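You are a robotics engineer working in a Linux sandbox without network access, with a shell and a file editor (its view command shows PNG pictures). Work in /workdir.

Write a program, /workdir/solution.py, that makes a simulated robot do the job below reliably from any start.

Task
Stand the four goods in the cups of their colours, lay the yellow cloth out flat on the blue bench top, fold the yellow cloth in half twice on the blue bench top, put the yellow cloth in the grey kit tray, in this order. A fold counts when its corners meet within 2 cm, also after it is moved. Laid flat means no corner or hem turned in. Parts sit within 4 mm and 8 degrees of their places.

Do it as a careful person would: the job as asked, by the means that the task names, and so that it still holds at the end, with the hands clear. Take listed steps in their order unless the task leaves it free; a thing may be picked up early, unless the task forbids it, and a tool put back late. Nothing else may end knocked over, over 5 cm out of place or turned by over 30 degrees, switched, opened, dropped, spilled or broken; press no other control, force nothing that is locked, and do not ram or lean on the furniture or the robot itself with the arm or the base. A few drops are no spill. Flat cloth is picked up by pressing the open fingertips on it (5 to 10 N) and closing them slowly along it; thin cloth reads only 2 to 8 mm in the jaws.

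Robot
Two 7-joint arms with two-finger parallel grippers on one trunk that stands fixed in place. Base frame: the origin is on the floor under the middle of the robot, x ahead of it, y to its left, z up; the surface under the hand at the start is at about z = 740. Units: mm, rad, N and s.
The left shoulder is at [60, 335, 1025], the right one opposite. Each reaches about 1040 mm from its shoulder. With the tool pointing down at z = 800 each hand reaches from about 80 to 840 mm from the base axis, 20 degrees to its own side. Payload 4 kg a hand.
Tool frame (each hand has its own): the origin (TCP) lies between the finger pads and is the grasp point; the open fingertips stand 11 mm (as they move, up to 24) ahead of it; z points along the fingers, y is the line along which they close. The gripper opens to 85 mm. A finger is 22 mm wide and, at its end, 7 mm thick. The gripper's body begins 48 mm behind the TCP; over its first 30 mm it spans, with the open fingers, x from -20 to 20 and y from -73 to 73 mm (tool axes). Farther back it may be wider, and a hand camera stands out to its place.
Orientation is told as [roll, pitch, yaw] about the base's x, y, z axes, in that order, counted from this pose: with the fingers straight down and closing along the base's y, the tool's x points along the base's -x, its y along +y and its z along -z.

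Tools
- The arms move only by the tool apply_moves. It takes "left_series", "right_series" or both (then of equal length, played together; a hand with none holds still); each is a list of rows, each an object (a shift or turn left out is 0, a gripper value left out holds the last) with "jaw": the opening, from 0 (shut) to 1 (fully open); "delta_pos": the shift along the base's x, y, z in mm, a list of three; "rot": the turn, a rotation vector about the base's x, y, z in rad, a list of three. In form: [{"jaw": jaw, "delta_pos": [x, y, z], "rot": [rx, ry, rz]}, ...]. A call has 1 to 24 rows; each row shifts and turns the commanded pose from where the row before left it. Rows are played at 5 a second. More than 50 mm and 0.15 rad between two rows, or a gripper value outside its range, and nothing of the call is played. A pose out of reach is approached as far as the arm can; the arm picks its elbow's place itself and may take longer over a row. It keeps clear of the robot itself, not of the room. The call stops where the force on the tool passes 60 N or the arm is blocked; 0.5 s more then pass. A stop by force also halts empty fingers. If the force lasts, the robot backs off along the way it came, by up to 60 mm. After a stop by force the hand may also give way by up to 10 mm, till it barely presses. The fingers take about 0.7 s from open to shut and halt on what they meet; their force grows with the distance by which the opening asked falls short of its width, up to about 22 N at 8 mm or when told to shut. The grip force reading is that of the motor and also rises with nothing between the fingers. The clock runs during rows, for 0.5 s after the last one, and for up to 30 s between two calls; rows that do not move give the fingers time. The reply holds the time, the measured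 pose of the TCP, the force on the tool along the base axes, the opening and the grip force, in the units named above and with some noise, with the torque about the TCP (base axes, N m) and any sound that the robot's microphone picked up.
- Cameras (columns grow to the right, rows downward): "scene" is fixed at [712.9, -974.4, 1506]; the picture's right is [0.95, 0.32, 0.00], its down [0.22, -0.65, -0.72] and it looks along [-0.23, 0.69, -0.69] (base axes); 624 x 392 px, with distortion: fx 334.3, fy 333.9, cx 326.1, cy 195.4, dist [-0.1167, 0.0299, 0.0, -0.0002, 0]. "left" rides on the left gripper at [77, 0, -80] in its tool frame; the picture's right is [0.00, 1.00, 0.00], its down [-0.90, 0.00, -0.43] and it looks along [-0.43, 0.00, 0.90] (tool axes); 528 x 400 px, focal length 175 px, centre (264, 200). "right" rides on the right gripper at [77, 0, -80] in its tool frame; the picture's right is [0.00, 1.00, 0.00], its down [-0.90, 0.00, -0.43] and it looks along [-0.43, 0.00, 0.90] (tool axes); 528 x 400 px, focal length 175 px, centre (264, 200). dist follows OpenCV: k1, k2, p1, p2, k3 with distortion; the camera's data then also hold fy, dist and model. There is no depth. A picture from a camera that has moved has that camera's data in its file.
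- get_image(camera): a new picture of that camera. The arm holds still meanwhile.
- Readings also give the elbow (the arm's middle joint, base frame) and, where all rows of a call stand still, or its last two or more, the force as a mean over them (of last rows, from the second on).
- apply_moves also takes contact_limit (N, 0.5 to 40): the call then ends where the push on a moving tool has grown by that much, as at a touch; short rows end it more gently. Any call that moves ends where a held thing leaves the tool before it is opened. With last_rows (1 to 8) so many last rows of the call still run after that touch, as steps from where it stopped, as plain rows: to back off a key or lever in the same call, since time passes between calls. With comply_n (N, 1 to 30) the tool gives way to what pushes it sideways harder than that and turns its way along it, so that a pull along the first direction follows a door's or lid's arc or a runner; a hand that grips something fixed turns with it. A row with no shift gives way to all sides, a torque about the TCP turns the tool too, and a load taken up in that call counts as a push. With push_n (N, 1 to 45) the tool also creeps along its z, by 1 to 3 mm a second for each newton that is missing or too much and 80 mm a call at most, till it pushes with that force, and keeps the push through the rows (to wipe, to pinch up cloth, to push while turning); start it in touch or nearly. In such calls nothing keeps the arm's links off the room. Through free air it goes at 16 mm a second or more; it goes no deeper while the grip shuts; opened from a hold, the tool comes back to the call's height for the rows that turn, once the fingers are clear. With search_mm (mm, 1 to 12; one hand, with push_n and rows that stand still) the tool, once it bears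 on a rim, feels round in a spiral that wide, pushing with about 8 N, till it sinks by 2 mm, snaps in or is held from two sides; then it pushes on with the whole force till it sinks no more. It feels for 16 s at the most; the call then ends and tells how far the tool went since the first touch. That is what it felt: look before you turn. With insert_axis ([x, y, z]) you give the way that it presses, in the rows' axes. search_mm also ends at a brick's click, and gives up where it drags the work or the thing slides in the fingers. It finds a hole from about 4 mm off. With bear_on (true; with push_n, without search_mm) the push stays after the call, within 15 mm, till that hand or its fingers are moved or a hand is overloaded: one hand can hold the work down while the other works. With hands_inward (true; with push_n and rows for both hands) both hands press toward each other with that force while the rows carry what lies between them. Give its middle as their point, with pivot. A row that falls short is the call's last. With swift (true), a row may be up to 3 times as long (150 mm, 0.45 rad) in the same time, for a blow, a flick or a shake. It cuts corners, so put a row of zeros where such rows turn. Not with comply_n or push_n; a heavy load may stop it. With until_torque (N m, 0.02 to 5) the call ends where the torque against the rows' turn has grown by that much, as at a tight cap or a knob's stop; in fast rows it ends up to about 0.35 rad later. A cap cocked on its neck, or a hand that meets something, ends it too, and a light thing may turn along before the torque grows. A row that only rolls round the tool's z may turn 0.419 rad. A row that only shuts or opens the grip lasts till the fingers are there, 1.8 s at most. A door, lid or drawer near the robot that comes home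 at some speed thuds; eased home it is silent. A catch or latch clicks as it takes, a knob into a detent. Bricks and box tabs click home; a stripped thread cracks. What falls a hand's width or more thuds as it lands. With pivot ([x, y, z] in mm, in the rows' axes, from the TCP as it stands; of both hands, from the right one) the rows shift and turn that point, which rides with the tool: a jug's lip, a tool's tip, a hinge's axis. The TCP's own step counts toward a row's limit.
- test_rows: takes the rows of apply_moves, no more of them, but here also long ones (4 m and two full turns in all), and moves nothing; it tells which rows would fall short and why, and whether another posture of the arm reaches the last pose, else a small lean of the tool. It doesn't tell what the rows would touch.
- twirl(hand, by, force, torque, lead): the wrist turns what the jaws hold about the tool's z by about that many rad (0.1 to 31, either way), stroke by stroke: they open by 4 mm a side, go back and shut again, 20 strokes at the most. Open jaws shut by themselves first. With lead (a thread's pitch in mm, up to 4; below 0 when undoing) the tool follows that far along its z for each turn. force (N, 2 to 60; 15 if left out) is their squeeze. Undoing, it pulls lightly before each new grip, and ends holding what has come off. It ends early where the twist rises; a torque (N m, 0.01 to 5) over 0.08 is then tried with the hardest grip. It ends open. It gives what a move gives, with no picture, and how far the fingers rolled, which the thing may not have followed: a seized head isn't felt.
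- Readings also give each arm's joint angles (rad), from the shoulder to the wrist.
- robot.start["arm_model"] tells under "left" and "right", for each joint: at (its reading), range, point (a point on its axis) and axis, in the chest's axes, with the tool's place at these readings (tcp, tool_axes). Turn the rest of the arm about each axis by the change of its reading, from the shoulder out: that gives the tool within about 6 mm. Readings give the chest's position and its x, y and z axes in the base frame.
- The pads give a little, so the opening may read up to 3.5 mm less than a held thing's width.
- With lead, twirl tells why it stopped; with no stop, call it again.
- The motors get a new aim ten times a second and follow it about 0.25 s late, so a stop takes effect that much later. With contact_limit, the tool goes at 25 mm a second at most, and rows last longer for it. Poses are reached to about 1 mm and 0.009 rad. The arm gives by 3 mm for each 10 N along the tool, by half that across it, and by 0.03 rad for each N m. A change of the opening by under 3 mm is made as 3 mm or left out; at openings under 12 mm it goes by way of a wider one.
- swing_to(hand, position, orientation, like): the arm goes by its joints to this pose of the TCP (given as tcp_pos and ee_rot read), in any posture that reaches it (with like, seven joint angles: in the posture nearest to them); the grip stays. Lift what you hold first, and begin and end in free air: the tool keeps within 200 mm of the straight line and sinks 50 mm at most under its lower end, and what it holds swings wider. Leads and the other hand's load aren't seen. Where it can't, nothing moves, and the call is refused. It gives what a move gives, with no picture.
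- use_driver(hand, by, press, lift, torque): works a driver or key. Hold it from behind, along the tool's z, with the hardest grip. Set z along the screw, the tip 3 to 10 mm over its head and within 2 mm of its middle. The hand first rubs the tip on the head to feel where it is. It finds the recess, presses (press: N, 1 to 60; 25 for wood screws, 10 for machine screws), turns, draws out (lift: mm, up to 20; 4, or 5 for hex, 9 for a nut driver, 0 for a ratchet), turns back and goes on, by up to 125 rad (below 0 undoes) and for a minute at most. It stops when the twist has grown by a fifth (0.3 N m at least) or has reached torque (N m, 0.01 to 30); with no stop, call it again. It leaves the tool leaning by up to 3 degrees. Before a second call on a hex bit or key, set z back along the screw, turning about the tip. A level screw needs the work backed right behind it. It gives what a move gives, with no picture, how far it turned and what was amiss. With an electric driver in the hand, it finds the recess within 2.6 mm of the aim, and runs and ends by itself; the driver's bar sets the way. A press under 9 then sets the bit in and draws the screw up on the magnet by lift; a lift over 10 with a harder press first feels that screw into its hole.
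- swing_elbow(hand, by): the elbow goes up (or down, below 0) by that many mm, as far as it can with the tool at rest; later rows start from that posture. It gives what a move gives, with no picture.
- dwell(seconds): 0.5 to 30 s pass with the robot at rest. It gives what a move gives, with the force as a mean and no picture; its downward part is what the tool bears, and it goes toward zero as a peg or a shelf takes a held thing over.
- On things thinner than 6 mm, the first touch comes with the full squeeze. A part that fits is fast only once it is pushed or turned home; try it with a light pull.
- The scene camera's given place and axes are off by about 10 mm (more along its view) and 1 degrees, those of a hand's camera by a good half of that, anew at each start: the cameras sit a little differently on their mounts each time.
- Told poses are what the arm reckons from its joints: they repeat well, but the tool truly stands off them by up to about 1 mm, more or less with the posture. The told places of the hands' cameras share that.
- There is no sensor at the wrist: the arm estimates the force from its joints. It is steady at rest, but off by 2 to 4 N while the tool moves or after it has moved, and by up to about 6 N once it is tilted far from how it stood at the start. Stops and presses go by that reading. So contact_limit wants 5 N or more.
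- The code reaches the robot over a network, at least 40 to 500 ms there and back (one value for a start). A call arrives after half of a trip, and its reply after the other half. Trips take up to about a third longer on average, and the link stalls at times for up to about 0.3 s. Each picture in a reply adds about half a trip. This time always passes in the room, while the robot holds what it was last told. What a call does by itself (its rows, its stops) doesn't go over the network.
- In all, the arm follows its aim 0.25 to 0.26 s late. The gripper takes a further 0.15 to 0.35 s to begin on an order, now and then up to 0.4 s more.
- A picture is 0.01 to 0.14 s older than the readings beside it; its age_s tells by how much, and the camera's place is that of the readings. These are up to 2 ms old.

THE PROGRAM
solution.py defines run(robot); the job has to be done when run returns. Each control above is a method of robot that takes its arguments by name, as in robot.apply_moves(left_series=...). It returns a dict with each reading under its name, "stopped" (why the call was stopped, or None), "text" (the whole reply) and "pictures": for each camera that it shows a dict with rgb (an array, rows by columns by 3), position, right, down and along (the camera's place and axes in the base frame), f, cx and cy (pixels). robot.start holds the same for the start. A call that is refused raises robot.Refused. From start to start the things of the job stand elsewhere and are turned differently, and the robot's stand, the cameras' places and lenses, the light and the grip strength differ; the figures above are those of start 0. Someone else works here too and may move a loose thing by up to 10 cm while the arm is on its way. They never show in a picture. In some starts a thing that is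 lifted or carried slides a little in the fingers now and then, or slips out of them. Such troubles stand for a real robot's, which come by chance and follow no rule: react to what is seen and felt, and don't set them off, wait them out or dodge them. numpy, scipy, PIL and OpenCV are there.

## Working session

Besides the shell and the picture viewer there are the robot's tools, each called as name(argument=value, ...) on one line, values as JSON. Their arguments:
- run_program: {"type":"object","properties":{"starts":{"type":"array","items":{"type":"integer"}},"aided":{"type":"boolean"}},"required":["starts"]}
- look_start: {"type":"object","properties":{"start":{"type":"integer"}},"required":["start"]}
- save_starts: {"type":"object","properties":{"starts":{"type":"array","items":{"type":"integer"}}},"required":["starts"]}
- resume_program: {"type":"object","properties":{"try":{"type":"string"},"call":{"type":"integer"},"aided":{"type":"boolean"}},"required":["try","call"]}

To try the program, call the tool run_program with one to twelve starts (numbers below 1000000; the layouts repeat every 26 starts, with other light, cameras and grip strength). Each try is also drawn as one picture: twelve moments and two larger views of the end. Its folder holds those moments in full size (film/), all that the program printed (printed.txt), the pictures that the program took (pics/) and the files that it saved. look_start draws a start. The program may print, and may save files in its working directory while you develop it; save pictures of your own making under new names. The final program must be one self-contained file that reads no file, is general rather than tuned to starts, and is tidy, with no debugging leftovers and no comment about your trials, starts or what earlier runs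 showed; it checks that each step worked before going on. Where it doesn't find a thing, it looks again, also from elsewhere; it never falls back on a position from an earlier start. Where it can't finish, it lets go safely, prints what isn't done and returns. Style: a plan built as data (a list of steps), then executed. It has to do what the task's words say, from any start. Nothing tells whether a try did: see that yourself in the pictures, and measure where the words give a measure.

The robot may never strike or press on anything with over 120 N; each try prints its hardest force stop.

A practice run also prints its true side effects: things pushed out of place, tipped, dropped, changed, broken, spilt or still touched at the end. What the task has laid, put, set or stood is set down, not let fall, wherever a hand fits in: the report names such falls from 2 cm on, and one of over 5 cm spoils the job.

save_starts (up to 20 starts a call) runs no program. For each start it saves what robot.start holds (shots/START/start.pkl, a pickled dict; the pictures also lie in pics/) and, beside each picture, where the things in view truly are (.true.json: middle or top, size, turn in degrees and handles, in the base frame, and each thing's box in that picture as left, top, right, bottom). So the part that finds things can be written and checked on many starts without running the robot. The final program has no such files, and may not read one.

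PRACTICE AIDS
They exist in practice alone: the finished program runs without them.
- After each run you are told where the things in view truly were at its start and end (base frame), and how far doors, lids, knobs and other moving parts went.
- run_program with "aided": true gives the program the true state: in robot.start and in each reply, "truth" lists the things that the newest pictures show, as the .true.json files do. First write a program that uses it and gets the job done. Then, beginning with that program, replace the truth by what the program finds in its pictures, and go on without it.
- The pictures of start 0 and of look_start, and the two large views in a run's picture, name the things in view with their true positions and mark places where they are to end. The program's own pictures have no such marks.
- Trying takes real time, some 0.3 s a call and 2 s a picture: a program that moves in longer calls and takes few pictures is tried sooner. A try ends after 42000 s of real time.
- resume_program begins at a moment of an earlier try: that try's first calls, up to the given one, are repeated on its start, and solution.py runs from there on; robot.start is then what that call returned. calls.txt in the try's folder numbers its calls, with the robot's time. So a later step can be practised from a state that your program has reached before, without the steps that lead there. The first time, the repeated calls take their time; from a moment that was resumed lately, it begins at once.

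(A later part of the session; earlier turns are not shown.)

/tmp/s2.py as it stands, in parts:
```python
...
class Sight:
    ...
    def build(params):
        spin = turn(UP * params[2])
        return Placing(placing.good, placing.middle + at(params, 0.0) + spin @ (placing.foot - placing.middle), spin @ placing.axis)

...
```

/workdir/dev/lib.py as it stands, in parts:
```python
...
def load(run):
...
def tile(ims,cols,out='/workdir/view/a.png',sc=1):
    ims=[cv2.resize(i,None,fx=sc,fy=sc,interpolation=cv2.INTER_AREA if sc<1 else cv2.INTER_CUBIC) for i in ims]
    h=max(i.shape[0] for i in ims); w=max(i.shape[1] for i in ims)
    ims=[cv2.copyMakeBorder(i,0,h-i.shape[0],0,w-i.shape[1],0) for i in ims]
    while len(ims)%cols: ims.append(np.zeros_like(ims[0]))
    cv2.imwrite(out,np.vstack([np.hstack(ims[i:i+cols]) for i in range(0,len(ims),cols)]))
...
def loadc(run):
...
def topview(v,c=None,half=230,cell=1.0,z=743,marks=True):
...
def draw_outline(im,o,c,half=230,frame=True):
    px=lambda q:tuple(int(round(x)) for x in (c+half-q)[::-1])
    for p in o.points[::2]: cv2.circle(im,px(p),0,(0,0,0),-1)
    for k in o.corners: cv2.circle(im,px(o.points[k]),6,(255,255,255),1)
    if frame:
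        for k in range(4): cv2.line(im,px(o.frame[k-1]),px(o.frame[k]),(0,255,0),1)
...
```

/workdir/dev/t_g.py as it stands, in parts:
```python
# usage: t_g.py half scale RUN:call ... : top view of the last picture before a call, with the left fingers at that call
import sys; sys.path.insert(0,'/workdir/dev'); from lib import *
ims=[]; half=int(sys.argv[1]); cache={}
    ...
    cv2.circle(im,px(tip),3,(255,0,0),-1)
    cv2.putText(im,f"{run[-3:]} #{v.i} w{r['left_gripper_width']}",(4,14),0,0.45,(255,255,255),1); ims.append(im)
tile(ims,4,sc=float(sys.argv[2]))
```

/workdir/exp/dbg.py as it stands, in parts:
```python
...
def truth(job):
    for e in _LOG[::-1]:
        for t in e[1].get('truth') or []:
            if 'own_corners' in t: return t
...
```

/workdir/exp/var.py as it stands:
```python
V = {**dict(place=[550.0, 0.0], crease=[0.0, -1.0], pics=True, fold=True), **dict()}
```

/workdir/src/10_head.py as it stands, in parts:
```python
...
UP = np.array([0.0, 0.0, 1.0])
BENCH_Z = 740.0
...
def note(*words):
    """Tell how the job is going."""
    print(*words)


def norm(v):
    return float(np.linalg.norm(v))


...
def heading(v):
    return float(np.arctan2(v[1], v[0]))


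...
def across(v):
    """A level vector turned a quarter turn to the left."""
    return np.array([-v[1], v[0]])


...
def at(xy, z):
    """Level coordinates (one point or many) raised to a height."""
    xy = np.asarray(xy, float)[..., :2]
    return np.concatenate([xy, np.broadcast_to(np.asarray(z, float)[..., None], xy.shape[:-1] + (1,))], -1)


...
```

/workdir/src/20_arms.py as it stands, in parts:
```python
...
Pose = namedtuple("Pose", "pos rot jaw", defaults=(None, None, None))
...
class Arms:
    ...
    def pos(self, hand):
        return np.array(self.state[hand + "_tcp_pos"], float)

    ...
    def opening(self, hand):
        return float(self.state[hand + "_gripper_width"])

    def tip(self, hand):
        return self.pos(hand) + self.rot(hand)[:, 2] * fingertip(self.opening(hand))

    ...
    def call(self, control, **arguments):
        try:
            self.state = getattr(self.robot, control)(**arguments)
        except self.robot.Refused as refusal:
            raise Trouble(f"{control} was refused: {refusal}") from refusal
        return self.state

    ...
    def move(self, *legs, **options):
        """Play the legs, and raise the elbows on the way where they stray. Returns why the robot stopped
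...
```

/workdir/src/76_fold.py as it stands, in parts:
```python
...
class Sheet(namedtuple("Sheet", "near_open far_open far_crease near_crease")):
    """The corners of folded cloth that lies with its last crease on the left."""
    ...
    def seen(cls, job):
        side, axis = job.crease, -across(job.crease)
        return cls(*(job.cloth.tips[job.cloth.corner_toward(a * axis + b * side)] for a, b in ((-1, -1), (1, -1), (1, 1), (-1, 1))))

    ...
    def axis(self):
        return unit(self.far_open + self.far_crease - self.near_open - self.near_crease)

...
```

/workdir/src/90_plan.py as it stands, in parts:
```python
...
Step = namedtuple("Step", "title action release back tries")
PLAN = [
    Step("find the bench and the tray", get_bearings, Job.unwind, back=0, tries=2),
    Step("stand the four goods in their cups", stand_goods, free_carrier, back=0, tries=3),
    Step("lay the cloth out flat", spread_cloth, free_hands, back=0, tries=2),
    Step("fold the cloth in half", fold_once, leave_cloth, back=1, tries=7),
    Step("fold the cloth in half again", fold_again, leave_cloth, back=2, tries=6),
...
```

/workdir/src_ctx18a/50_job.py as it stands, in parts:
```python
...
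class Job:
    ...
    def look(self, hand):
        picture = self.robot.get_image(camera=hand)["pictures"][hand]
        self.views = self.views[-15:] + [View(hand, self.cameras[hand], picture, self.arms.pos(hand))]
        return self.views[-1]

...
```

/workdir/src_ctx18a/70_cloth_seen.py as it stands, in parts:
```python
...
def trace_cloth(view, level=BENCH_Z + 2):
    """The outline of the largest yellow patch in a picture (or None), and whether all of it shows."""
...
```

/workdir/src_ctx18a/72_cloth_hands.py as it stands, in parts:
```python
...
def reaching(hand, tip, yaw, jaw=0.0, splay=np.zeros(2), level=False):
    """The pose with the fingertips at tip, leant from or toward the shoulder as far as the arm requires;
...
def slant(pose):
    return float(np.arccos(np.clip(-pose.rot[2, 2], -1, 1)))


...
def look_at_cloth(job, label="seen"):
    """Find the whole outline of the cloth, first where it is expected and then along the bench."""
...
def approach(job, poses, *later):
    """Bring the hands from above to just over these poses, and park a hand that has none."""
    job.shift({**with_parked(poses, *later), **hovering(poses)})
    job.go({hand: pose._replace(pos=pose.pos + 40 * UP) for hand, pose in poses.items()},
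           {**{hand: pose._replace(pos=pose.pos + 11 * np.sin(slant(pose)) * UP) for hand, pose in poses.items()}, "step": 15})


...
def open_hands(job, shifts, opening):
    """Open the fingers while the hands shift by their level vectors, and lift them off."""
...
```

```bash
cd /workdir; cat > dev/t_f2.py <<'E'
# usage: t_f2.py NNN : corners before and after fold 2, in the sheet's frame (along, across, z), from the lowest far corner
import sys,re,glob,numpy as np
for d in sorted(glob.glob(f'/workdir/runs/{sys.argv[1]}_start*')):
    last=None; first=None
    for l in open(d+'/dbg.txt'):
        m=re.match(r'## (folded|turned|stowed) call (\d+) (\[\[.*\]\]) \[.*?\] open (\S+)',l)
        if not m: continue
        c=np.array(eval(m[3]),float); o=float(m[4])
        if o>0.38: last=c; n=m[2]; continue
        if m[1]=='folded' and last is not None:
            i=np.argsort(last[:,0]); near,far=i[:2],i[2:]
            a=(last[far].mean(0)-last[near].mean(0))[:2]; a/=np.linalg.norm(a); R=np.array([[a[0],a[1],0],[-a[1],a[0],0],[0,0,1]])
            # layer order: the lower layer of the halved cloth holds one near and one far corner
            pairs=[(0,1),(2,3)] if np.linalg.norm(last[0]-last[1])>100 else [(1,2),(3,0)]
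            pairs.sort(key=lambda p:last[list(p),2].sum())
            fl,nl=sorted(pairs[0],key=lambda k:-last[k,0]); fu,nu=sorted(pairs[1],key=lambda k:-last[k,0])
            f=lambda v:'(%3d %3d %3d)'%tuple(np.round(R@v))
            print(d.split('_start')[1],m[2],'pre far',f(last[fu]-last[fl]),'near',f(last[nu]-last[nl]),'| L2',f(c[fu]-c[fl]),'L3',f(c[nu]-c[fl]),'L4',f(c[nl]-c[fl]),'L1 moved',f(c[fl]-last[fl]),'%.0f'%max(np.linalg.norm(p-q) for p in c for q in c))
            last=None
E
python3 dev/t_f2.py 079; python3 dev/t_f2.py 07[4-8]
```

```text
118 283 pre far (  0   2  10) near (  1   0   6) | L2 (  0   2   9) L3 (-11  -7   5) L4 ( -4  -3   7) L1 moved ( -1  -1   0) 15
118 648 pre far ( -6  -4   8) near (-13  -4  15) | L2 ( -4  -4   7) L3 ( -2 -14  18) L4 (-14   8  21) L1 moved ( -1   4   0) 27
120 599 pre far ( -2  -1   4) near (  2  -1  18) | L2 ( -2  -1   1) L3 (-12  -9   3) L4 (  7  -7   8) L1 moved (  0   0   0) 20
121 493 pre far (-11  15  20) near ( -6  15   5) | L2 ( -7  15  14) L3 (-29 -32   0) L4 (-40 -46   0) L1 moved ( 21  45   0) 70
122 331 pre far ( -5   3  11) near ( -8  -9   7) | L2 ( -3   1   9) L3 ( -7  -2   9) L4 (-11   7  14) L1 moved ( -1  -1   0) 19
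123 260 pre far (  8   3   2) near ( -2   1  -2) | L2 (  7   4   2) L3 (  9  -1   9) L4 (  4  -1  10) L1 moved (  0  -1  -1) 13
124 435 pre far ( -6   2   0) near ( -8   5   1) | L2 ( -5   1   0) L3 ( -4   2  14) L4 (-16   6   5) L1 moved (  1   0   0) 17
125 320 pre far ( -8  -3   0) near ( -4  -7   8) | L2 ( -5  -4   0) L3 ( -8 -11   9) L4 ( -7   5  13) L1 moved ( -1  -1   0) 17
125 714 pre far (  1   0   5) near (  9  -6   0) | L2 (  2   0   3) L3 ( -6  -6   9) L4 (  7   2   4) L1 moved (  0  -1   1) 15
126 243 pre far (  4  11   0) near ( -2  -5   8) | L2 (  3  10  -2) L3 ( -3  -7  -1) L4 (  3   1   6) L1 moved (  1  -1  -1) 18
140 437 pre far (  0  -1   3) near ( -1  -1   6) | L2 (  0  -1   4) L3 ( -7  -7  16) L4 (  0  -1  19) L1 moved (  0   0   0) 19
140 663 pre far ( -6  -4   2) near ( -1  -2   1) | L2 ( -4  -3   2) L3 (  1  -7   2) L4 ( -1  -1   6) L1 moved (  1   1  -1) 7
106 59 pre far (  0  -1   2) near (  4   0   7) | L2 (  0   0   2) L3 ( -5   6   7) L4 ( -2   3  12) L1 moved ( -1  -1   0) 12
106 53 pre far (  0   0   2) near (  5   0   7) | L2 (  0  -1   2) L3 ( -7   7  12) L4 (  1  12  10) L1 moved ( -5  -3   0) 16
106 55 pre far ( -1  -1   2) near (  3  -1   6) | L2 ( -1   0   2) L3 (-10 -10  10) L4 (  0  -5  13) L1 moved (  0   1   0) 17
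```

```bash
cd /workdir; for x in 117:284 117:558 121:633; do s=${x%:*}; c=${x#*:}; grep -A3 -E "^$c get_image" runs/079_start$s/dbg.txt | grep -E "size|turned" | cut -c1-200; done; python3 - <<'E'
import sys; sys.path.insert(0,'/workdir/dev'); from lib import *
ims=[]
for run,cs in (('079_start117',(252,268,276,284,529,558)),('079_start121',(623,633))):
    L,cams,V,b,t=loadc(run)
    for c in cs:
        v=min((v for v in V if v.hand=='left'),key=lambda v:abs(v.i-c))
        o,_=trace_cloth(v); im=topview(v,o.middle,200); draw_outline(im,o,o.middle,200)
        cv2.putText(im,f"{run[-3:]} #{v.i}",(4,14),0,0.45,(255,255,255),1); ims.append(im)
tile(ims,4)
E
```

```text
(no output)
```

View /workdir/view/a.png

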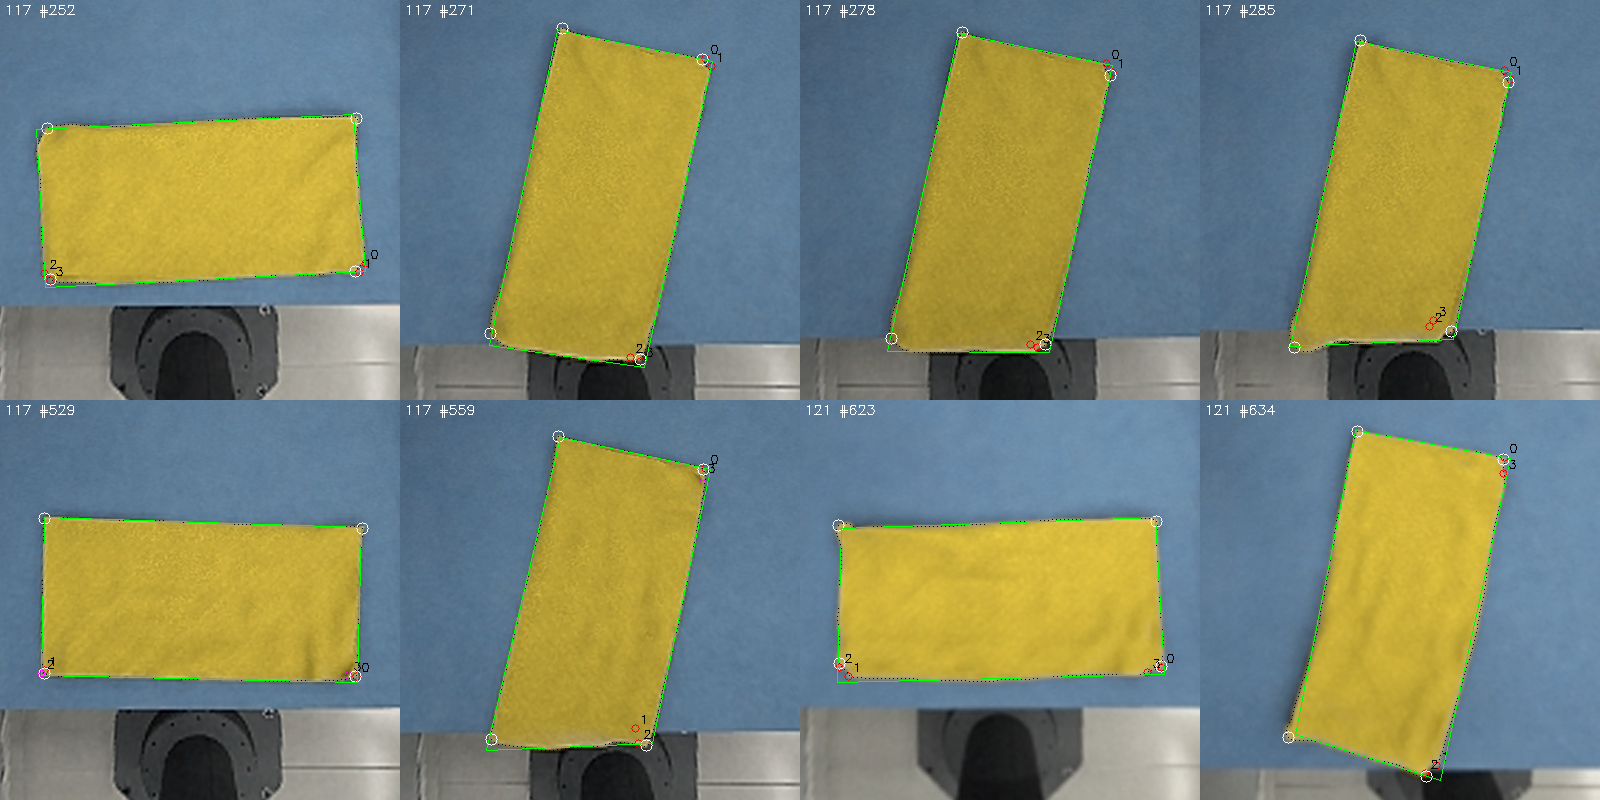

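```bash
cd /workdir; cat > dev/t_pr.py <<'E'
# usage: t_pr.py NNN : presentations: wanted shift, true overhang and height of the near corners
import sys,re,glob,pickle,numpy as np
for d in sorted(glob.glob(f'/workdir/runs/{sys.argv[1]}_start*')):
    near=pickle.load(open(d+'/job.pkl','rb'))['bench'][0]; s=''; c=None
    for l in open(d+'/dbg.txt'):
        m=re.match(r'## (folded|turned) call (\d+) (\[\[.*\]\]) \[.*?\] open (\S+)',l)
        if m:
            c=np.array(eval(m[3]),float); o=float(m[4]); c=c[np.argsort(c[:,0])][:2 if o>0.38 else 4]; c=c[np.argsort(c[:,2])]
            if m[1]=='folded': s+=f"\n   {'H' if o>0.38 else 'Q'}{m[2]}"
        m=re.match(r'\s+present (\S+) \[\s*(\S+)\s+(\S+?)\s*\]',l)
        if m and abs(float(m[1]))<0.3 and c is not None:
            s+=f" | a{float(m[1]):.2f} dx{float(m[2]):.0f}"+(' '+' '.join('%d/%d'%(near-p[0],p[2]-740) for p in c) if float(m[2])>-15 else '')
    print(d.split('_start')[1],s)
E
python3 dev/t_pr.py 079
```

```text
117 
   H252 | a-0.03 dx-25 | a-0.03 dx-9 19/-12 19/-5 | a-0.03 dx-14 18/-26 20/-23
   H529 | a-0.03 dx-26 | a-0.04 dx-7 10/-18 22/-5 | a-0.04 dx-8 13/-24 27/-15
118 
   H239 | a-0.03 dx-20 | a-0.04 dx-0 21/-7 20/-1
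   Q283 | a0.01 dx-18 | a0.02 dx2 18/-3 21/6 18/7 23/9
   H602 | a-0.02 dx-25 | a-0.03 dx-1 8/-13 22/2
   Q648 | a-0.01 dx-19 | a-0.00 dx-1 9/-2 11/6 24/14 -1/21
119 
   H470 | a-0.03 dx-23 | a-0.04 dx-1 17/-2 18/-1 | a-0.03 dx-0 17/-2 18/-1 | a-0.03 dx-0 17/-2 18/-1 | a-0.03 dx0 17/-2 18/-1 | a-0.03 dx0 17/-2 18/-1 | a-0.03 dx-0 17/-2 18/-1
120 
   H279 | a-0.04 dx-124 | a-0.04 dx-1 16/-13 23/7
   H533 | a-0.03 dx-123 | a-0.02 dx-5 23/-3 16/11 | a-0.02 dx-4 26/-10 21/8 | a-0.03 dx-2 29/-15 27/3
   Q599 | a0.02 dx-120 | a0.02 dx1 13/-8 17/-3 19/-2 26/5
121 
   H275 | a-0.03 dx-19 | a-0.04 dx2 24/-1 19/10
   H444 | a-0.03 dx-22 | a-0.03 dx1 19/-7 22/-2
   Q493
   H623
122 
   H277 | a-0.04 dx-122 | a-0.05 dx2 15/-4 25/3
   Q331 | a0.01 dx-125 | a0.02 dx0 23/-10 25/1 24/1 17/9
123 
   H211 | a-0.03 dx-21 | a-0.03 dx-2 24/-4 22/-2
   Q260 | a0.01 dx-27 | a0.02 dx0 22/0 23/1 28/7 29/10
124 
   H239 | a-0.04 dx-21 | a-0.03 dx-2 20/-1 21/8
   H387 | a-0.04 dx-21 | a-0.03 dx-2 13/-1 20/0
   Q435 | a0.00 dx-27 | a0.00 dx0 18/-16 29/-7 17/2 27/10
125 
   H266 | a-0.02 dx-22 | a-0.03 dx-4 16/-2 20/1 | a-0.03 dx-1 18/-7 24/1
   Q320 | a0.02 dx-21 | a0.03 dx1 16/-5 18/-4 24/5 12/11
   H666 | a-0.01 dx-20 | a-0.01 dx-4 14/-1 21/1 | a-0.01 dx-3 23/-2 16/-2
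   Q714 | a0.01 dx-23 | a0.00 dx1 18/-2 19/9 20/10 21/13
126 
   H197 | a-0.02 dx-24 | a-0.02 dx-2 21/-6 24/2
   Q243 | a0.01 dx-25 | a0.01 dx-3 24/-2 20/0 13/1 23/10
127 
   H397 | a-0.03 dx-127 | a-0.02 dx-2 24/-2 19/1 | a-0.02 dx-1 24/-2 19/1 | a0.13 dx1 24/-2 19/1 | a-0.02 dx-26 | a-0.02 dx-3 26/-6 20/-2 | a0.00 dx-2 26/-6 20/-2 | a-0.01 dx-2 26/-6 20/-2 | a-0.01 dx-3 26/-6 20/-2
140 
   H388 | a-0.02 dx-122 | a-0.02 dx-1 20/-13 21/-7
   Q437 | a0.01 dx-120 | a0.00 dx7 20/-12 25/-2 29/7 27/14 | a0.01 dx0 15/-6 19/3 21/8 19/15
   H607 | a-0.03 dx-124 | a-0.03 dx-2 20/-4 22/-3
   Q663 | a0.02 dx-126 | a0.01 dx2 28/-2 20/-2 21/-1 24/6
```

```bash
cd /workdir; cat dev/vg.sh; cat dev/mkstate.py; cat exp/g1.py; cat dev/build.sh; cat dev/hook.py; cat dev/mock2.py
```

```text
#!/bin/bash
cd /workdir; echo "V = {**dict(place=[550.0, 0.0], crease=[0.0, -1.0], pics=True, fold=True), **dict($1)}" > exp/var.py; dev/build.sh exp/dbg.py exp/state.py exp/var.py exp/g2.py $2
# usage: mkstate.py RUN... -> exp/state.py (job state for resume_program; chosen by matching the wrist camera's lens)
import sys; sys.path.insert(0,'/workdir/dev'); from lib import *
S=[]
for run in sys.argv[1:]:
    L,cams,V,b,t=loadc(run)
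    v=[v for v in V if v.hand=='right'][-1] if any(v.hand=='right' for v in V) else None
    tr=[thing(v.truth,'kit tray') for v in V if thing(v.truth,'kit tray')]
    if tr: t=Tray(tr[-1]['centre'][0],tr[-1]['centre'][1],np.radians(tr[-1]['yaw']+90))
    S.append(dict(run=run,cams={h:{k:np.asarray(x).tolist() for k,x in vars(c).items()} for h,c in cams.items()},bench=list(map(float,b)),tray=list(map(float,t))))
open('/workdir/exp/state.py','w').write(f'_STATES = {S!r}\n'+'''
def _resume(self, robot):
    self.robot, self.arms, self.views = robot, Arms(robot), []
    if 'left_tcp_pos' not in robot.start: self.arms.call('dwell', seconds=0.5)
    def gap(s):
        return sum(norm(Camera(pics[h], self.arms.pos(h)).mount - s['cams'][h]['mount']) for h in pics)
    pics = {h: robot.get_image(camera=h)['pictures'][h] for h in HANDS} if len(_STATES) > 1 else {}
    s = min(_STATES, key=gap); note('state of', s['run'], [round(gap(s), 2) for s in _STATES])
    self.cameras = {}
    for h in HANDS:
        self.cameras[h] = Camera.__new__(Camera); vars(self.cameras[h]).update({k: np.array(x, np.float32 if k == 'gain' else float) for k, x in s['cams'][h].items()})
    self.bench, self.tray = Bench(*s['bench']), Tray(*s['tray'])
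    self.goods, self.seated, self.lost, self.heap = {}, set(GOODS), set(), np.zeros((0, 3))
    set_tray(self, self.tray)
    for k, x in globals().get('_EXTRA', {}).items(): setattr(self, k, x)
Job.__init__ = _resume
''')
# fold 2 by face grip at the overhanging corner
_EXTRA = dict(cloth_place=np.array(V['place']), missed_folds=0, crease=np.array(V['crease']), load=None, upset=set(), overhang=False)
def tc(job): return np.array(truth(job)['own_corners'], float)
def I(x): return ' '.join('%3.0f' % v for v in x)
def aslant(pad, yaw, jaw, way=np.pi / 2):
    rot = tool(yaw, 0.0, V['slope'] * along(way))
    return Pose(pad + jaw / 2 * rot[:, 1] * np.sign(rot[2, 1]) - fingertip(jaw) * rot[:, 2], rot, jaw)
def place(job):
    axis = along(-V['skew']); side = across(axis)
    corner = np.array([job.bench.near - V['over'], V['y']])
    goal = corner + CLOTH / 2 * axis + CLOTH / 4 * side
    for _ in range(4):
        angle = wrap(heading(side) - heading(job.crease))
        if abs(angle) < 0.12 and norm(job.cloth.middle - goal - [40, 0]) < 25: break
        slide_cloth(job, goal + [40, 0], along(heading(job.crease) + np.clip(1.2 * angle, -1.7, 1.7)))
        note('res slid', job.cloth.middle.round(), job.crease.round(2), job.cloth.sides.round(), 'call', len(_LOG))
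def second(job):
    arms, o, near = job.arms, job.cloth, job.bench.near
    side = job.crease; axis = -across(side)
    p2, p1, c1, c2 = (o.frame[o.corner_toward(s * axis + t * side)] for s, t in ((-1, -1), (1, -1), (1, 1), (-1, 1)))
    c = tc(job); order = sorted(range(4), key=lambda k: (c[k, 0] < o.middle[0], c[k, 2] * (-1 if c[k, 0] < o.middle[0] else 1)))
    note('res frame', np.round([p2, p1, c1, c2]).tolist(), 'true', c[order].round().tolist())
    shift = np.array([near - V['over'] - p2[0], 0.0])
    slide_cloth(job, o.middle + shift, side); o = job.cloth
    moved = o.frame[[o.corner_toward(axis - side), o.corner_toward(axis + side)]]
    note('res shift', shift, (moved - [p1, c1]).round(1).tolist(), 'call', len(_LOG))
    length, clength = norm(p1 - p2), norm(c1 - c2); p1, c1 = moved
    p2 = p1 + length * unit(o.frame[o.corner_toward(-axis - side)] - p1); c2 = c1 + clength * unit(o.frame[o.corner_toward(side - axis)] - c1)
    axis = unit(p1 - p2); side = across(axis)
    def tell(label, pic='right'):
        c = tc(job)[order]; rel = c - at(p1, 740)
        note('res %-7s' % label, 'a', I(rel[:, :2] @ axis), 'c', I(rel[:, :2] @ side), 'z', I(rel[:, 2]), 'jaw', arms.opening('right'), arms.opening('left'), 'tip', I(np.r_[np.array([axis, side]) @ (arms.tip('right')[:2] - p1), arms.tip('right')[2] - 740]),
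             'err %.0f' % max(norm(a - b) for a, b in itertools.combinations(c, 2)), 'F', I(arms.force('right')), 'call', len(_LOG))
        for h in pic.split(): job.look(h)
    tell('over', '')
    back = max(14.0, (near + 9 - c2[0]) / axis[0]); wl = V['wl']
    anchor = c2 + back * axis - V['bitel'] * side
    hold = Hold({'left': Grip(anchor + wl / 2 * side, heading(axis), wl, -wl / 2 * side)})
    if not pinch(job, hold, V['push']): raise Trouble('left missed')
    tell('left', 'left')
    x = near - V['clear']; edge = p2[1] + (x - p2[0]) * axis[1] / axis[0]; w, bite = V['w'], V['bite']
    pose = lambda y, z, jaw=w: {'right': aslant(np.array([x, edge + y, BENCH_Z + z]), -np.pi, jaw)}
    job.go(*job.travel('right', above(pose(-30, 0)['right'])), pose(-30, 30), {**pose(-30, -V['deep']), 'step': 15}, {}); tell('beside')
    job.go({**pose(bite - 5, -V['deep']), 'step': 12}, {}); tell('under')
    job.go({**pose(bite - 2, V['up']), 'step': 8}, *(pose(bite - 2, V['up'], j) for j in np.linspace(w, 0, 5)[1:]), {'rows': 3}); tell('shut')
    starts = {h: arms.tip(h)[:2] for h in HANDS}
    ends = {}
    for h, (a, b) in dict(right=(p2, p1), left=(c2, c1)).items():
        mid, line = (a + b) / 2, unit(b - a); ends[h] = starts[h] + 2 * ((mid - starts[h]) @ line) * line + V['extra'] * line
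    legs = []
    for s, z, r, slack in V['path']:
        tips = {h: starts[h] + s * (ends[h] - starts[h]) - SIDE[h] * slack / 2 * side for h in HANDS}
        legs.append({'right': aslant(at(tips['right'], BENCH_Z + z), -np.pi - r * (np.pi - 2 * heading(axis)), 0.0, np.pi / 2 + 2 * r * heading(axis)),
                     'left': reaching('left', at(tips['left'], BENCH_Z + z + 2), heading(axis) + r * np.pi, 0.0, -V['splay'] * min(3 * s, 1) * side), 'step': 20})
    note('res ease', [[round(ease(h, l[h].pos, l[h].rot)) for l in legs] for h in HANDS], 'gap', [round(arm_gap({h: l[h] for h in HANDS})) for l in legs], 'wall', round(min(job.wall_gap(l['left']) for l in legs)))
    k = len(legs) // 2
    job.go(*legs[:k]); tell('mid', 'right left')
    job.go(*legs[k:], {}); tell('down', 'right left')
    here = arms.pos('left'); f = V['flop']
    arms.move(*({'left': Pose(here + s * at(f * side, 0.0), None, s * 36)} for s in (1 / 3, 2 / 3, 1, 1)))
    arms.move({'left': Pose(here + at((f + 15) * side, 90.0)), 'step': 24}); tell('l off', '')
    rot = arms.rot('right'); up = rot[:, 1] * np.sign(rot[2, 1]); here = arms.pos('right'); wo = V['wo']
    arms.move({'right': Pose(here + (wo / 2 - 1) * up, None, wo)}, {'rows': 3}); tell('open')
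    here = arms.pos('right')
    arms.move({'right': Pose(here + at(-30 * unit(rot[:2, 2]), 3.0)), 'step': 10}, {'right': Pose(here + at(-40 * unit(rot[:2, 2]), 80.0))}); tell('r off', '')
    job.cloth_place, job.crease = (p1 + c1) / 2 - 79 * axis, -axis
    job.shift(with_parked({'left': overhead(job.cloth_place, 240)})); job.look('left'); tell('free', '')
def experiment(job):
    look_at_cloth(job); place(job); note('res placed, call', len(_LOG)); second(job)
PLAN[:] = [Step('exp', experiment, free_hands, 0, 1)]
#!/bin/bash
# usage: build.sh [extra files inserted before the hook]
cd /workdir; (for f in src/*.py "$@" dev/hook.py; do cat $f; echo; echo; done) > solution.py; python3 -m py_compile solution.py
# ======== dev only
import pickle as _pk, time as _tm, traceback as _tb
np.set_printoptions(precision=2, suppress=True, linewidth=220)
_f = open('dbg.txt', 'w'); _LOG = []
def _fmt(x):
    if isinstance(x, (float, np.floating)): return '%.2f' % x
    if isinstance(x, (Tray, Bench)): return str(np.array(x))
    return str(x)
def debug(*a): print('   ', *map(_fmt, a), file=_f, flush=True)
def note(*a): print('##', *map(_fmt, a), file=_f, flush=True)
class _Rec:
    def __init__(s, r): s._r = r; s.start = r.start; s.Refused = r.Refused; _LOG.append(('start', r.start, {}))
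    def __getattr__(s, n):
        def f(**k):
            t = _tm.time(); r = getattr(s._r, n)(**k); _LOG.append((n, r, k))
            o = {a: b for a, b in k.items() if 'series' not in a}
            if 'left_tcp_pos' in r:
                hs = [h for h in HANDS if h + '_series' in k or k.get('hand') == h]
                print(len(_LOG) - 1, 't%.1f' % r['t'], n if n != 'apply_moves' else 'mv%d' % len(k[hs[0] + '_series']), o or '',
                      *['%s%s w%.1f F%s e%d' % (h[0], np.round(r[h + '_tcp_pos']).astype(int).tolist(), r[h + '_gripper_width'], np.round(r[h + '_contact_force']).astype(int).tolist(), r[h + '_elbow'][1]) for h in hs],
                      r['stopped'] or '', *[f'{a}: {b}' for a, b in r.items() if 'reach' in a or 'sound' in a or 'heard' in a], file=_f, flush=True)
            else: print(len(_LOG) - 1, n, o, file=_f, flush=True)
            if r.get('t', 0) > globals().get('_LIMIT', 1e9): raise RuntimeError('dev time limit')
            return r
        return f
_run = run
_JOBS = []; _init0 = Job.__init__
def _init1(self, robot): _JOBS.append(self); _init0(self, robot)
Job.__init__ = _init1
def run(robot):
    t = _tm.time()
    try: _run(_Rec(robot))
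    except Exception: print(_tb.format_exc(), file=_f, flush=True); print('CRASH')
    finally:
        print('wall %.0f cpu %.0f' % (_tm.time() - t, _tm.process_time()), file=_f, flush=True)
        _pk.dump(_LOG, open('log.pkl', 'wb'))
        j = _JOBS[0]
        _pk.dump(dict(cams={h: vars(c) for h, c in j.cameras.items()}, bench=tuple(j.bench), tray=tuple(j.tray)), open('job.pkl', 'wb'))
# kinematic dry run of the cloth stage with scripted outlines: catches code errors, reports reach and arm gaps
import sys,os; os.chdir('/tmp'); src=open('/workdir/solution.py').read(); exec(compile(src,'solution.py','exec'))
def poly(P):
    P=np.array(P,float); return Outline(np.concatenate([np.linspace(a,b,60,endpoint=False) for a,b in zip(P,np.roll(P,-1,0))]))
def rect(c,d,l,w): return poly([c+d*a*l/2+across(d)*b*w/2 for a,b in ((-1,-1),(1,-1),(1,1),(-1,1))])
import pickle; MODEL=pickle.load(open('/workdir/dev/ik.pkl','rb'))[0]
class R:
    class Refused(Exception): pass
    def __init__(s):
        s.c={h:Chain(MODEL[h],[0,0,1025]) for h in HANDS}; s.q={h:s.c[h].at.copy() for h in HANDS}; s.swings=0
        s.p={h:s.c[h].tcp+[0,0,1025] for h in HANDS}; s.r={h:np.array(MODEL[h]['tool_axes']).T for h in HANDS}; s.w={h:85.0 for h in HANDS}; s.start=s.read(); s.worst={}; s.rows=0
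    def read(s):
        d={'stopped':None,'t':0,'arm_model':MODEL,'chest position':[0,0,1025]}
        for h in HANDS:
            d[h+'_tcp_pos']=s.p[h].tolist(); d[h+'_ee_rot']=Rotation.from_matrix(s.r[h]@FINGERS_DOWN).as_euler('xyz'); d[h+'_gripper_width']=max(s.w[h],3)
            d[h+'_joint angles']=s.q[h].tolist(); d[h+'_contact_force']=[0,0,0]; d[h+'_elbow']=s.c[h].frames(s.q[h])[0][3]
        return d
    def settle(s,h):
        c=s.c[h]; Q=np.eye(3)
        for own in turn(c.axes*(s.q[h]-c.at)[:,None]): Q=Q@own
        Q=Q@np.array(MODEL[h]['tool_axes']).T; s.q[h]=c.after(s.q[h],dict(delta_pos=s.p[h]-c.frames(s.q[h])[2],rot=Rotation.from_matrix(s.r[h]@Q.T).as_rotvec()))
    def swing_elbow(s,hand,by):
        c=s.c[hand]; s.swings+=1
        for _ in range(200):
            P,A,t=c.frames(s.q[hand]); n=np.linalg.svd(np.c_[np.cross(A,t-P)/1000,A].T)[2][-1]*0.03
            z=[c.frames(s.q[hand]+k*n)[0][3][2] for k in (0,1,-1)]; k=np.argmax(z)
            if k==0: break
            s.q[hand]=s.q[hand]+n*(0,1,-1)[k]
        s.settle(hand); return s.read()
    def swing_to(s,hand,**k):
        print(' SWING',hand,end=''); s.q[hand]=s.c[hand].at.copy(); s.p[hand]=s.c[hand].tcp+[0,0,1025]; s.r[hand]=np.array(MODEL[hand]['tool_axes']).T; return s.read()
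    def apply_moves(s,**k):
        n=len(k.get('left_series') or k['right_series']); assert n<=24
        for i in range(n):
            s.rows+=1
            for h in HANDS:
                if h+'_series' in k:
                    row=k[h+'_series'][i]; assert norm(row['delta_pos'])<=50 and norm(row['rot'])<=0.15
                    s.p[h]=s.p[h]+row['delta_pos']; s.r[h]=turn(row['rot'])@s.r[h]; s.w[h]=row.get('jaw',s.w[h]/85)*85
                    s.q[h]=s.c[h].after(s.q[h],row); s.settle(h)
                a=posture(h,s.p[h],s.r[h]); q=s.q[h]; lim=np.minimum(q-s.c[h].ranges[:,0],s.c[h].ranges[:,1]-q)
                for key,v in (('span',735-a.span),('j%d'%(lim.argmin()+1),100*lim.min()+8),('q2',100*q[1]+12),('q6',100*q[5]-10),('wall',job.bench.left-s.c[h].frames(q)[0][3][1]-55),('low',hand_corners(Pose(s.p[h],s.r[h],s.w[h]))[:,2].min()-740)): s.worst[h[0]+key]=min(s.worst.get(h[0]+key,999),v)
            g=arm_gap({h:Pose(s.p[h],s.r[h]) for h in HANDS})
            if g<s.worst.get('gap',999): s.GP=(s.p['left'].round(),s.p['right'].round())
            s.worst['gap']=min(s.worst.get('gap',999),arm_gap({h:Pose(s.p[h],s.r[h]) for h in HANDS}))
        return s.read()

def report(label):
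    print(' ',label,{k:round(float(v)) for k,v in rob.worst.items() if v<(-8 if k[1:]=='low' else 0 if k[1:]=='span' else 15)} or '',f'sw{rob.swings}',rob.GP if rob.worst.get('gap',99)<15 else '',end=''); rob.worst.clear(); rob.swings=0
def debug(*a): pass
def note(*a): pass
def debug_tell(*a): pass
def debug_look(job,h,label):
    report(label)
    if os.environ.get('Q'): print(rob.q['right'].round(2))
C={}
_slide=plan_slide
def plan_slide(job,goals,angle):
    t=time.time(); g,path=_slide(job,goals,angle); C['c']=g-3*unit(g-C['c']); C['d']=along(heading(C['d'])+angle-0.04*np.sign(angle))
    if os.environ.get('Q'): print('slide',list(path[0]),g.round(),round(angle,2),max(slant(p) for q in path for p in q.values()),round(time.time()-t,2))
    return g,path
import time
def trace_cloth(view,level=0): return rect(C['c'],C['d'],157,C['l']),True
_leave=leave_corner
def leave_corner(job,rise):
    _leave(job,rise)
    if rise<10: a=-across(C['d']); C.update(c=C['c']+79*a,d=-a,l=157)
    else: C.update(c=job.tray.point(CLOTH_BAY,0),d=along(job.tray.yaw))
def find_tray(job): job.look_from('right',viewpoint('right',job.tray.point(53,0),1000,facing('right',job.tray.point(53,0),0.3),0.1))
Job.look=lambda s,h:None
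for b,t in sorted(set(pickle.load(open('/workdir/dev/layouts.pkl','rb')))):
    rob=R(); job=Job.__new__(Job); job.robot=rob; job.arms=Arms(rob); job.bench=Bench(*b); job.arms.side_wall=b[3]
    job.goods={}; job.seated=set(GOODS); job.lost=set(); job.load=None; job.overhang=False; set_tray(job,Tray(*t))
    C.update(c=np.array([b[0]+95,max(t[1]+108+190,0) if t[2]==0 else 230.]),d=along(0.0),l=315); job.crease=C['d']; job.cloth_place=C['c']
    print(int(b[0]),int(b[3]),end=''); look_at_cloth(job); rob.worst.clear(); rob.swings=0
    try: fold_again(job); report('F'); stow_cloth(job); job.shift(PARKED); report('S')
    except Trouble as e: print('TROUBLE',e,end='')
    print()
```

```bash
cd /workdir; python3 dev/mkstate.py 079_start127; cat exp/g2.py; cat > exp/k1.py <<'E'
# scoop variants at the crease end
_EXTRA = dict(cloth_place=np.array(V['place']), missed_folds=0, crease=np.array(V['crease']), load=None, upset=set(), overhang=False)
def scoop(job, bite, gap, tilt, push, inset):
    arms = job.arms; sheet = Sheet.seen(job); side = across(sheet.axis)
    point = sheet.near_crease + max(inset, (job.bench.near + 9 - sheet.near_crease[0]) / sheet.axis[0]) * sheet.axis
    offsets = job.cloth.points - point
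    point = point + side * (offsets[np.abs(offsets @ sheet.axis) < 11] @ side).max()
    w = bite + gap; anchor = point - bite * side
    pose = lambda jaw, z: reaching('left', at(anchor + jaw / 2 * side, BENCH_Z + z), heading(sheet.axis) + np.pi, jaw, -tilt * side, level=True)
    approach(job, {'left': pose(w, 5)})
    arms.move({'left': Pose(), 'rows': 2}, push_n=push); z0 = arms.tip('left')[2]
    job.look('left')
    rows = int(np.ceil(w / V.get('rate', 13))); p = arms.pos('left')
    arms.move(*({'left': Pose(p - share * at(w / 2 * side, 0.0), None, (1 - share) * w)} for share in np.minimum(np.arange(rows + 3) / rows, 1)), push_n=push)
    note('res scoop', bite, gap, tilt, push, inset, 'slant', slant(pose(w, 5)), 'z %.1f %.1f' % (z0, arms.tip('left')[2]), 'jaw', arms.opening('left'), 'call', len(_LOG))
    job.look('left')
    if arms.opening('left') > 0.7:
        arms.move({'left': Pose(arms.pos('left') + at(10 * sheet.axis, 45.0)), 'step': 15}, {})
        note('res lifted', arms.opening('left')); job.look('left')
        return True
    open_hands(job, {'left': w / 2 * side}, 50.0)
def experiment(job):
    look_at_cloth(job)
    for v in V['list']:
        if scoop(job, *v): break
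PLAN[:] = [Step('exp', experiment, free_hands, 0, 1)]
E
cat > dev/vk.sh <<'E'
#!/bin/bash
cd /workdir; echo "V = {**dict(place=[380.0, 230.0], crease=[0.26, 0.96]), **dict($1)}" > exp/var.py; dev/build.sh exp/dbg.py exp/state.py exp/var.py ${2:-exp/k1.py}
E
chmod +x dev/vk.sh; dev/vk.sh "list=[(19,13,0,7,16),(27,13,0,7,16),(27,13,.06,7,16),(27,13,.06,12,16),(30,-3,0,7,16)]"; grep -E "^(41[89]|42[0-2]) " runs/079_start127/dbg.txt | cut -c1-120; sed -n '419,422p' runs/079_start127/calls.txt | cut -c1-120
```

```text
VAR.update(V)
_EXTRA = dict(cloth_place=np.array(V['place']), missed_folds=0, crease=np.array(V['crease']), load=None, upset=set(), overhang=False)
def experiment(job):
    look_at_cloth(job); job.crease = job.cloth.side_point(job.cloth.side_toward(-job.crease))[1]
    if V['fold']: fold_again(job)
    stow_cloth(job)
PLAN[:] = [Step('exp', experiment, free_hands, 0, 1)]
418 get_image {'camera': 'left'}
419 t882.8 mv3  l[395, 219, 1160] w85.3 F[0, -1, 0] e322 r[460, -450, 949] w84.8 F[-2, 0, 1] e-359 
420 get_image {'camera': 'left'}
421 t885.3 mv9  l[250, 345, 913] w32.3 F[1, 1, 1] e323 r[459, -450, 950] w84.8 F[0, -1, 2] e-360 
422 t887.1 mv6  l[251, 344, 771] w32.3 F[-1, 0, 1] e309 
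419 882.8 s apply_moves
420 882.9 s get_image
421 885.3 s apply_moves
422 887.1 s apply_moves
```

resume_program(try="079_start127", call=420, aided=true)

```text
start 127: the program ran to its end; ended at 905 s after 22 calls; force stops 0; side effects: ck cloth is still touched; picture: runs/080_start127/film.png
truly, at the start (base frame, mm): teal spray bottle middle [598.0, -187.0, 794.0], turned 101.0 degrees; orange keyboard brush middle [448.0, 2.0, 779.0], turned -44.0 degrees; red air blower middle [463.0, -69.0, 796.0], turned 69.0 degrees; purple swab tube middle [518.0, 19.0, 786.0], turned -38.0 degrees; yellow cloth middle [469.0, 121.0, 763.0], its own corners [[434.0, 86.0, 741.0], [513.0, 37.0, 741.0], [440.0, 61.0, 777.0], [493.0, 231.0, 741.0]], 21% lying open; blue bench top top [505.0, -5.0, 740.0], turned -90.0 degrees; grey kit tray top [379.0, -295.0, 744.0], turned -90.0 degrees; grey kit tray middle [415.0, -295.0, 755.0], turned -90.0 degrees
truly, at the end (base frame, mm): teal spray bottle middle [521.0, -216.0, 798.0], turned 100.0 degrees; orange keyboard brush middle [521.0, -264.0, 783.0], turned 3.0 degrees; red air blower middle [522.0, -319.0, 800.0], turned 49.0 degrees; purple swab tube middle [521.0, -377.0, 790.0], turned -81.0 degrees; yellow cloth middle [359.0, 236.0, 745.0], its own corners [[190.0, 197.0, 736.0], [498.0, 136.0, 741.0], [498.0, 135.0, 743.0], [195.0, 198.0, 740.0]], 48% lying open; blue bench top top [505.0, -5.0, 740.0], turned -90.0 degrees; grey kit tray top [379.0, -295.0, 744.0], turned -90.0 degrees; grey kit tray middle [415.0, -295.0, 755.0], turned -90.0 degrees; red scrap tray middle [485.0, -770.0, 754.0], turned -90.0 degrees
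```

```bash
cd /workdir; cut -c1-170 runs/080_start127/dbg.txt
```

```text
## state of 079_start127 [0]
1 t884.3 mv4  l[386, 216, 1080] w85.3 F[0, 0, 1] e324 r[460, -450, 950] w84.8 F[-1, 0, 1] e-360 
2 get_image {'camera': 'left'}
3 t885.6 mv3  l[391, 218, 1120] w85.3 F[1, 0, 1] e324 r[460, -450, 949] w84.8 F[0, 0, 1] e-360 
4 get_image {'camera': 'left'}
5 t886.9 mv3  l[395, 219, 1159] w85.3 F[0, 0, 1] e322 r[460, -449, 950] w84.8 F[0, 0, 0] e-360 
6 get_image {'camera': 'left'}
## seen call 6 [[191, 204, 738], [498, 134, 741], [498, 133, 743], [196, 202, 741]] [315, 2, 310, 6, 315, 310] open 0.48 top 764.00 err 315/315
7 t889.4 mv9  l[250, 344, 913] w32.3 F[-1, 0, 0] e324 r[460, -451, 950] w84.8 F[0, 0, 1] e-358 
8 t891.2 mv6  l[251, 344, 771] w32.3 F[0, 0, 1] e310 
9 t892.1 mv2 {'push_n': 7} l[250, 345, 768] w32.3 F[0, 0, 2] e310 
10 get_image {'camera': 'left'}
11 t894.0 mv6 {'push_n': 7} l[246, 329, 768] w0.0 F[1, 2, 7] e300 
## res scoop 19 13 0 7 16 slant 0.36 z 746.1 745.0 jaw 0.00 call 12
12 get_image {'camera': 'left'}
13 t895.5 mv4  l[250, 345, 765] w50.4 F[0, -2, 1] e309 
14 t896.9 mv4  l[251, 349, 838] w50.4 F[-2, 0, 0] e318 
15 t898.2 mv4  l[250, 341, 911] w40.5 F[0, 1, 1] e324 r[460, -450, 950] w84.8 F[1, -1, 2] e-360 
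16 t900.0 mv6  l[249, 341, 770] w40.5 F[-1, 0, 0] e308 
17 t901.0 mv2 {'push_n': 7} l[248, 341, 766] w40.5 F[0, 0, 2] e308 
18 get_image {'camera': 'left'}
19 t903.0 mv7 {'push_n': 7} l[243, 322, 768] w6.4 F[0, 3, 7] e296 
## res scoop 27 13 0 7 16 slant 0.36 z 745.3 744.9 jaw 6.40 call 20
20 get_image {'camera': 'left'}
21 t904.7 mv5  l[252, 319, 811] w1.3 F[-2, 0, -1] e303 
## res lifted 1.30
22 get_image {'camera': 'left'}
## Done: exp.
wall 38 cpu 2
```

```bash
cd /workdir; cat > dev/t_cl.py <<'E'
# usage: t_cl.py cols RUN call... : enlarged crops round the fingertips
import sys; sys.path.insert(0,'/workdir/dev'); from lib import *
ims=[]
for a in sys.argv[2:]:
    if '_' in a: L,cams,V=load(a); run=a; continue
    for v in V:
        if v.i==int(a):
            im=cv2.resize(bgr(v)[170:320,184:344],None,fx=3,fy=3,interpolation=cv2.INTER_CUBIC)
            im=(255*(im/255)**0.75).astype('uint8')
            cv2.putText(im,f'{run} #{v.i} w{v.state[v.hand+"_gripper_width"]}',(4,14),0,0.5,(255,255,255),1); ims.append(im)
tile(ims,int(sys.argv[1]))
E
python3 dev/t_cl.py 3 080_start127 10 12 18 20 22 079_start125 306
```

```text
(no output)
```

View /workdir/view/a.png

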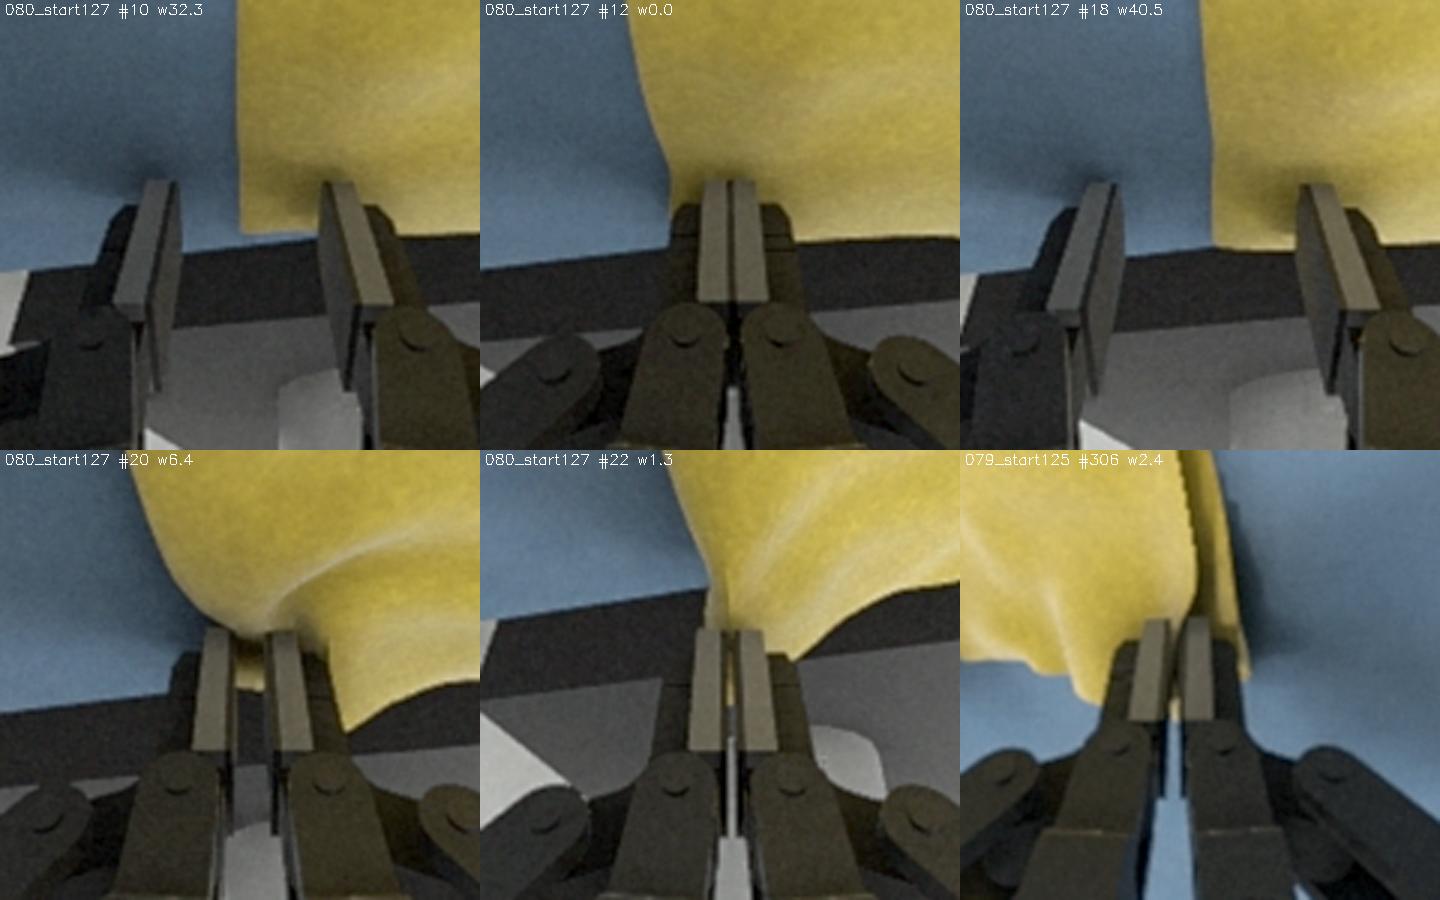

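```bash
cd /workdir; cat > exp/k1.py <<'E'
# scoop variants at the crease ends
_EXTRA = dict(cloth_place=np.array(V['place']), missed_folds=0, crease=np.array(V['crease']), load=None, upset=set(), overhang=False)
def scoop(job, far, bite, gap, tilt, push, inset):
    arms = job.arms; sheet = Sheet.seen(job); side = across(sheet.axis)
    point = sheet.far_crease - inset * sheet.axis if far else sheet.near_crease + inset * sheet.axis
    offsets = job.cloth.points - point
    point = point + side * (offsets[np.abs(offsets @ sheet.axis) < 11] @ side).max()
    w = bite + gap; anchor = point - bite * side
    pose = lambda jaw, z: reaching('left', at(anchor + jaw / 2 * side, BENCH_Z + z), heading(sheet.axis) + np.pi * (1 - far), jaw, -tilt * side, level=True)
    approach(job, {'left': pose(w, 5)})
    rows = int(np.ceil(w / V.get('rate', 13))); p = arms.pos('left')
    arms.move(*({'left': Pose(p - share * at(w / 2 * side, 0.0), None, (1 - share) * w)} for share in np.minimum(np.arange(rows + 3) / rows, 1)), push_n=push)
    note('res scoop', far, bite, gap, tilt, push, inset, 'slant', slant(pose(w, 5)), 'z %.1f' % arms.tip('left')[2], 'jaw', arms.opening('left'), 'call', len(_LOG))
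    job.look('left')
    if arms.opening('left') > 0.7:
        p = arms.pos('left')
        arms.move({'left': Pose(p + at(10 * (1 - 2 * far) * sheet.axis, 45.0)), 'step': 15}, {})
        note('res lifted', arms.opening('left'), np.round(truth(job)['own_corners']).astype(int).tolist()); job.look('left')
        arms.move({'left': Pose(p + 6 * UP)})
    open_hands(job, {'left': w / 2 * side}, 50.0)
def experiment(job):
    look_at_cloth(job); o = job.cloth
    for v in V['list']:
        scoop(job, *v)
    look_at_cloth(job)
PLAN[:] = [Step('exp', experiment, free_hands, 0, 1)]
E
dev/vk.sh "list=[(0,41,-7,0,7,12),(1,41,-7,0,7,16)]"; python3 - <<'E'
import pickle,numpy as np
print(np.round(pickle.load(open('/workdir/dev/ik.pkl','rb'))[0]['left']['range'],2).tolist())
print(sorted({(int(b[0]),int(b[3]),int(t[0]),int(t[1])) for b,t in pickle.load(open('/workdir/dev/layouts.pkl','rb'))}))
E
```

```text
[[-3.05, 3.05], [-2.2, 2.2], [-3.05, 3.05], [0.03, 2.53], [-3.05, 3.05], [-2.04, 2.04], [-3.05, 3.05]]
[(216, 544, 366, -108), (216, 544, 415, -295), (266, 494, 465, -345), (266, 544, 465, -295), (316, 494, 515, -345), (316, 544, 515, -295), (316, 644, 515, -195), (366, 494, 565, -345), (366, 544, 565, -295), (366, 594, 565, -245), (416, 494, 615, -345), (416, 544, 615, -295), (416, 644, 615, -195)]
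```

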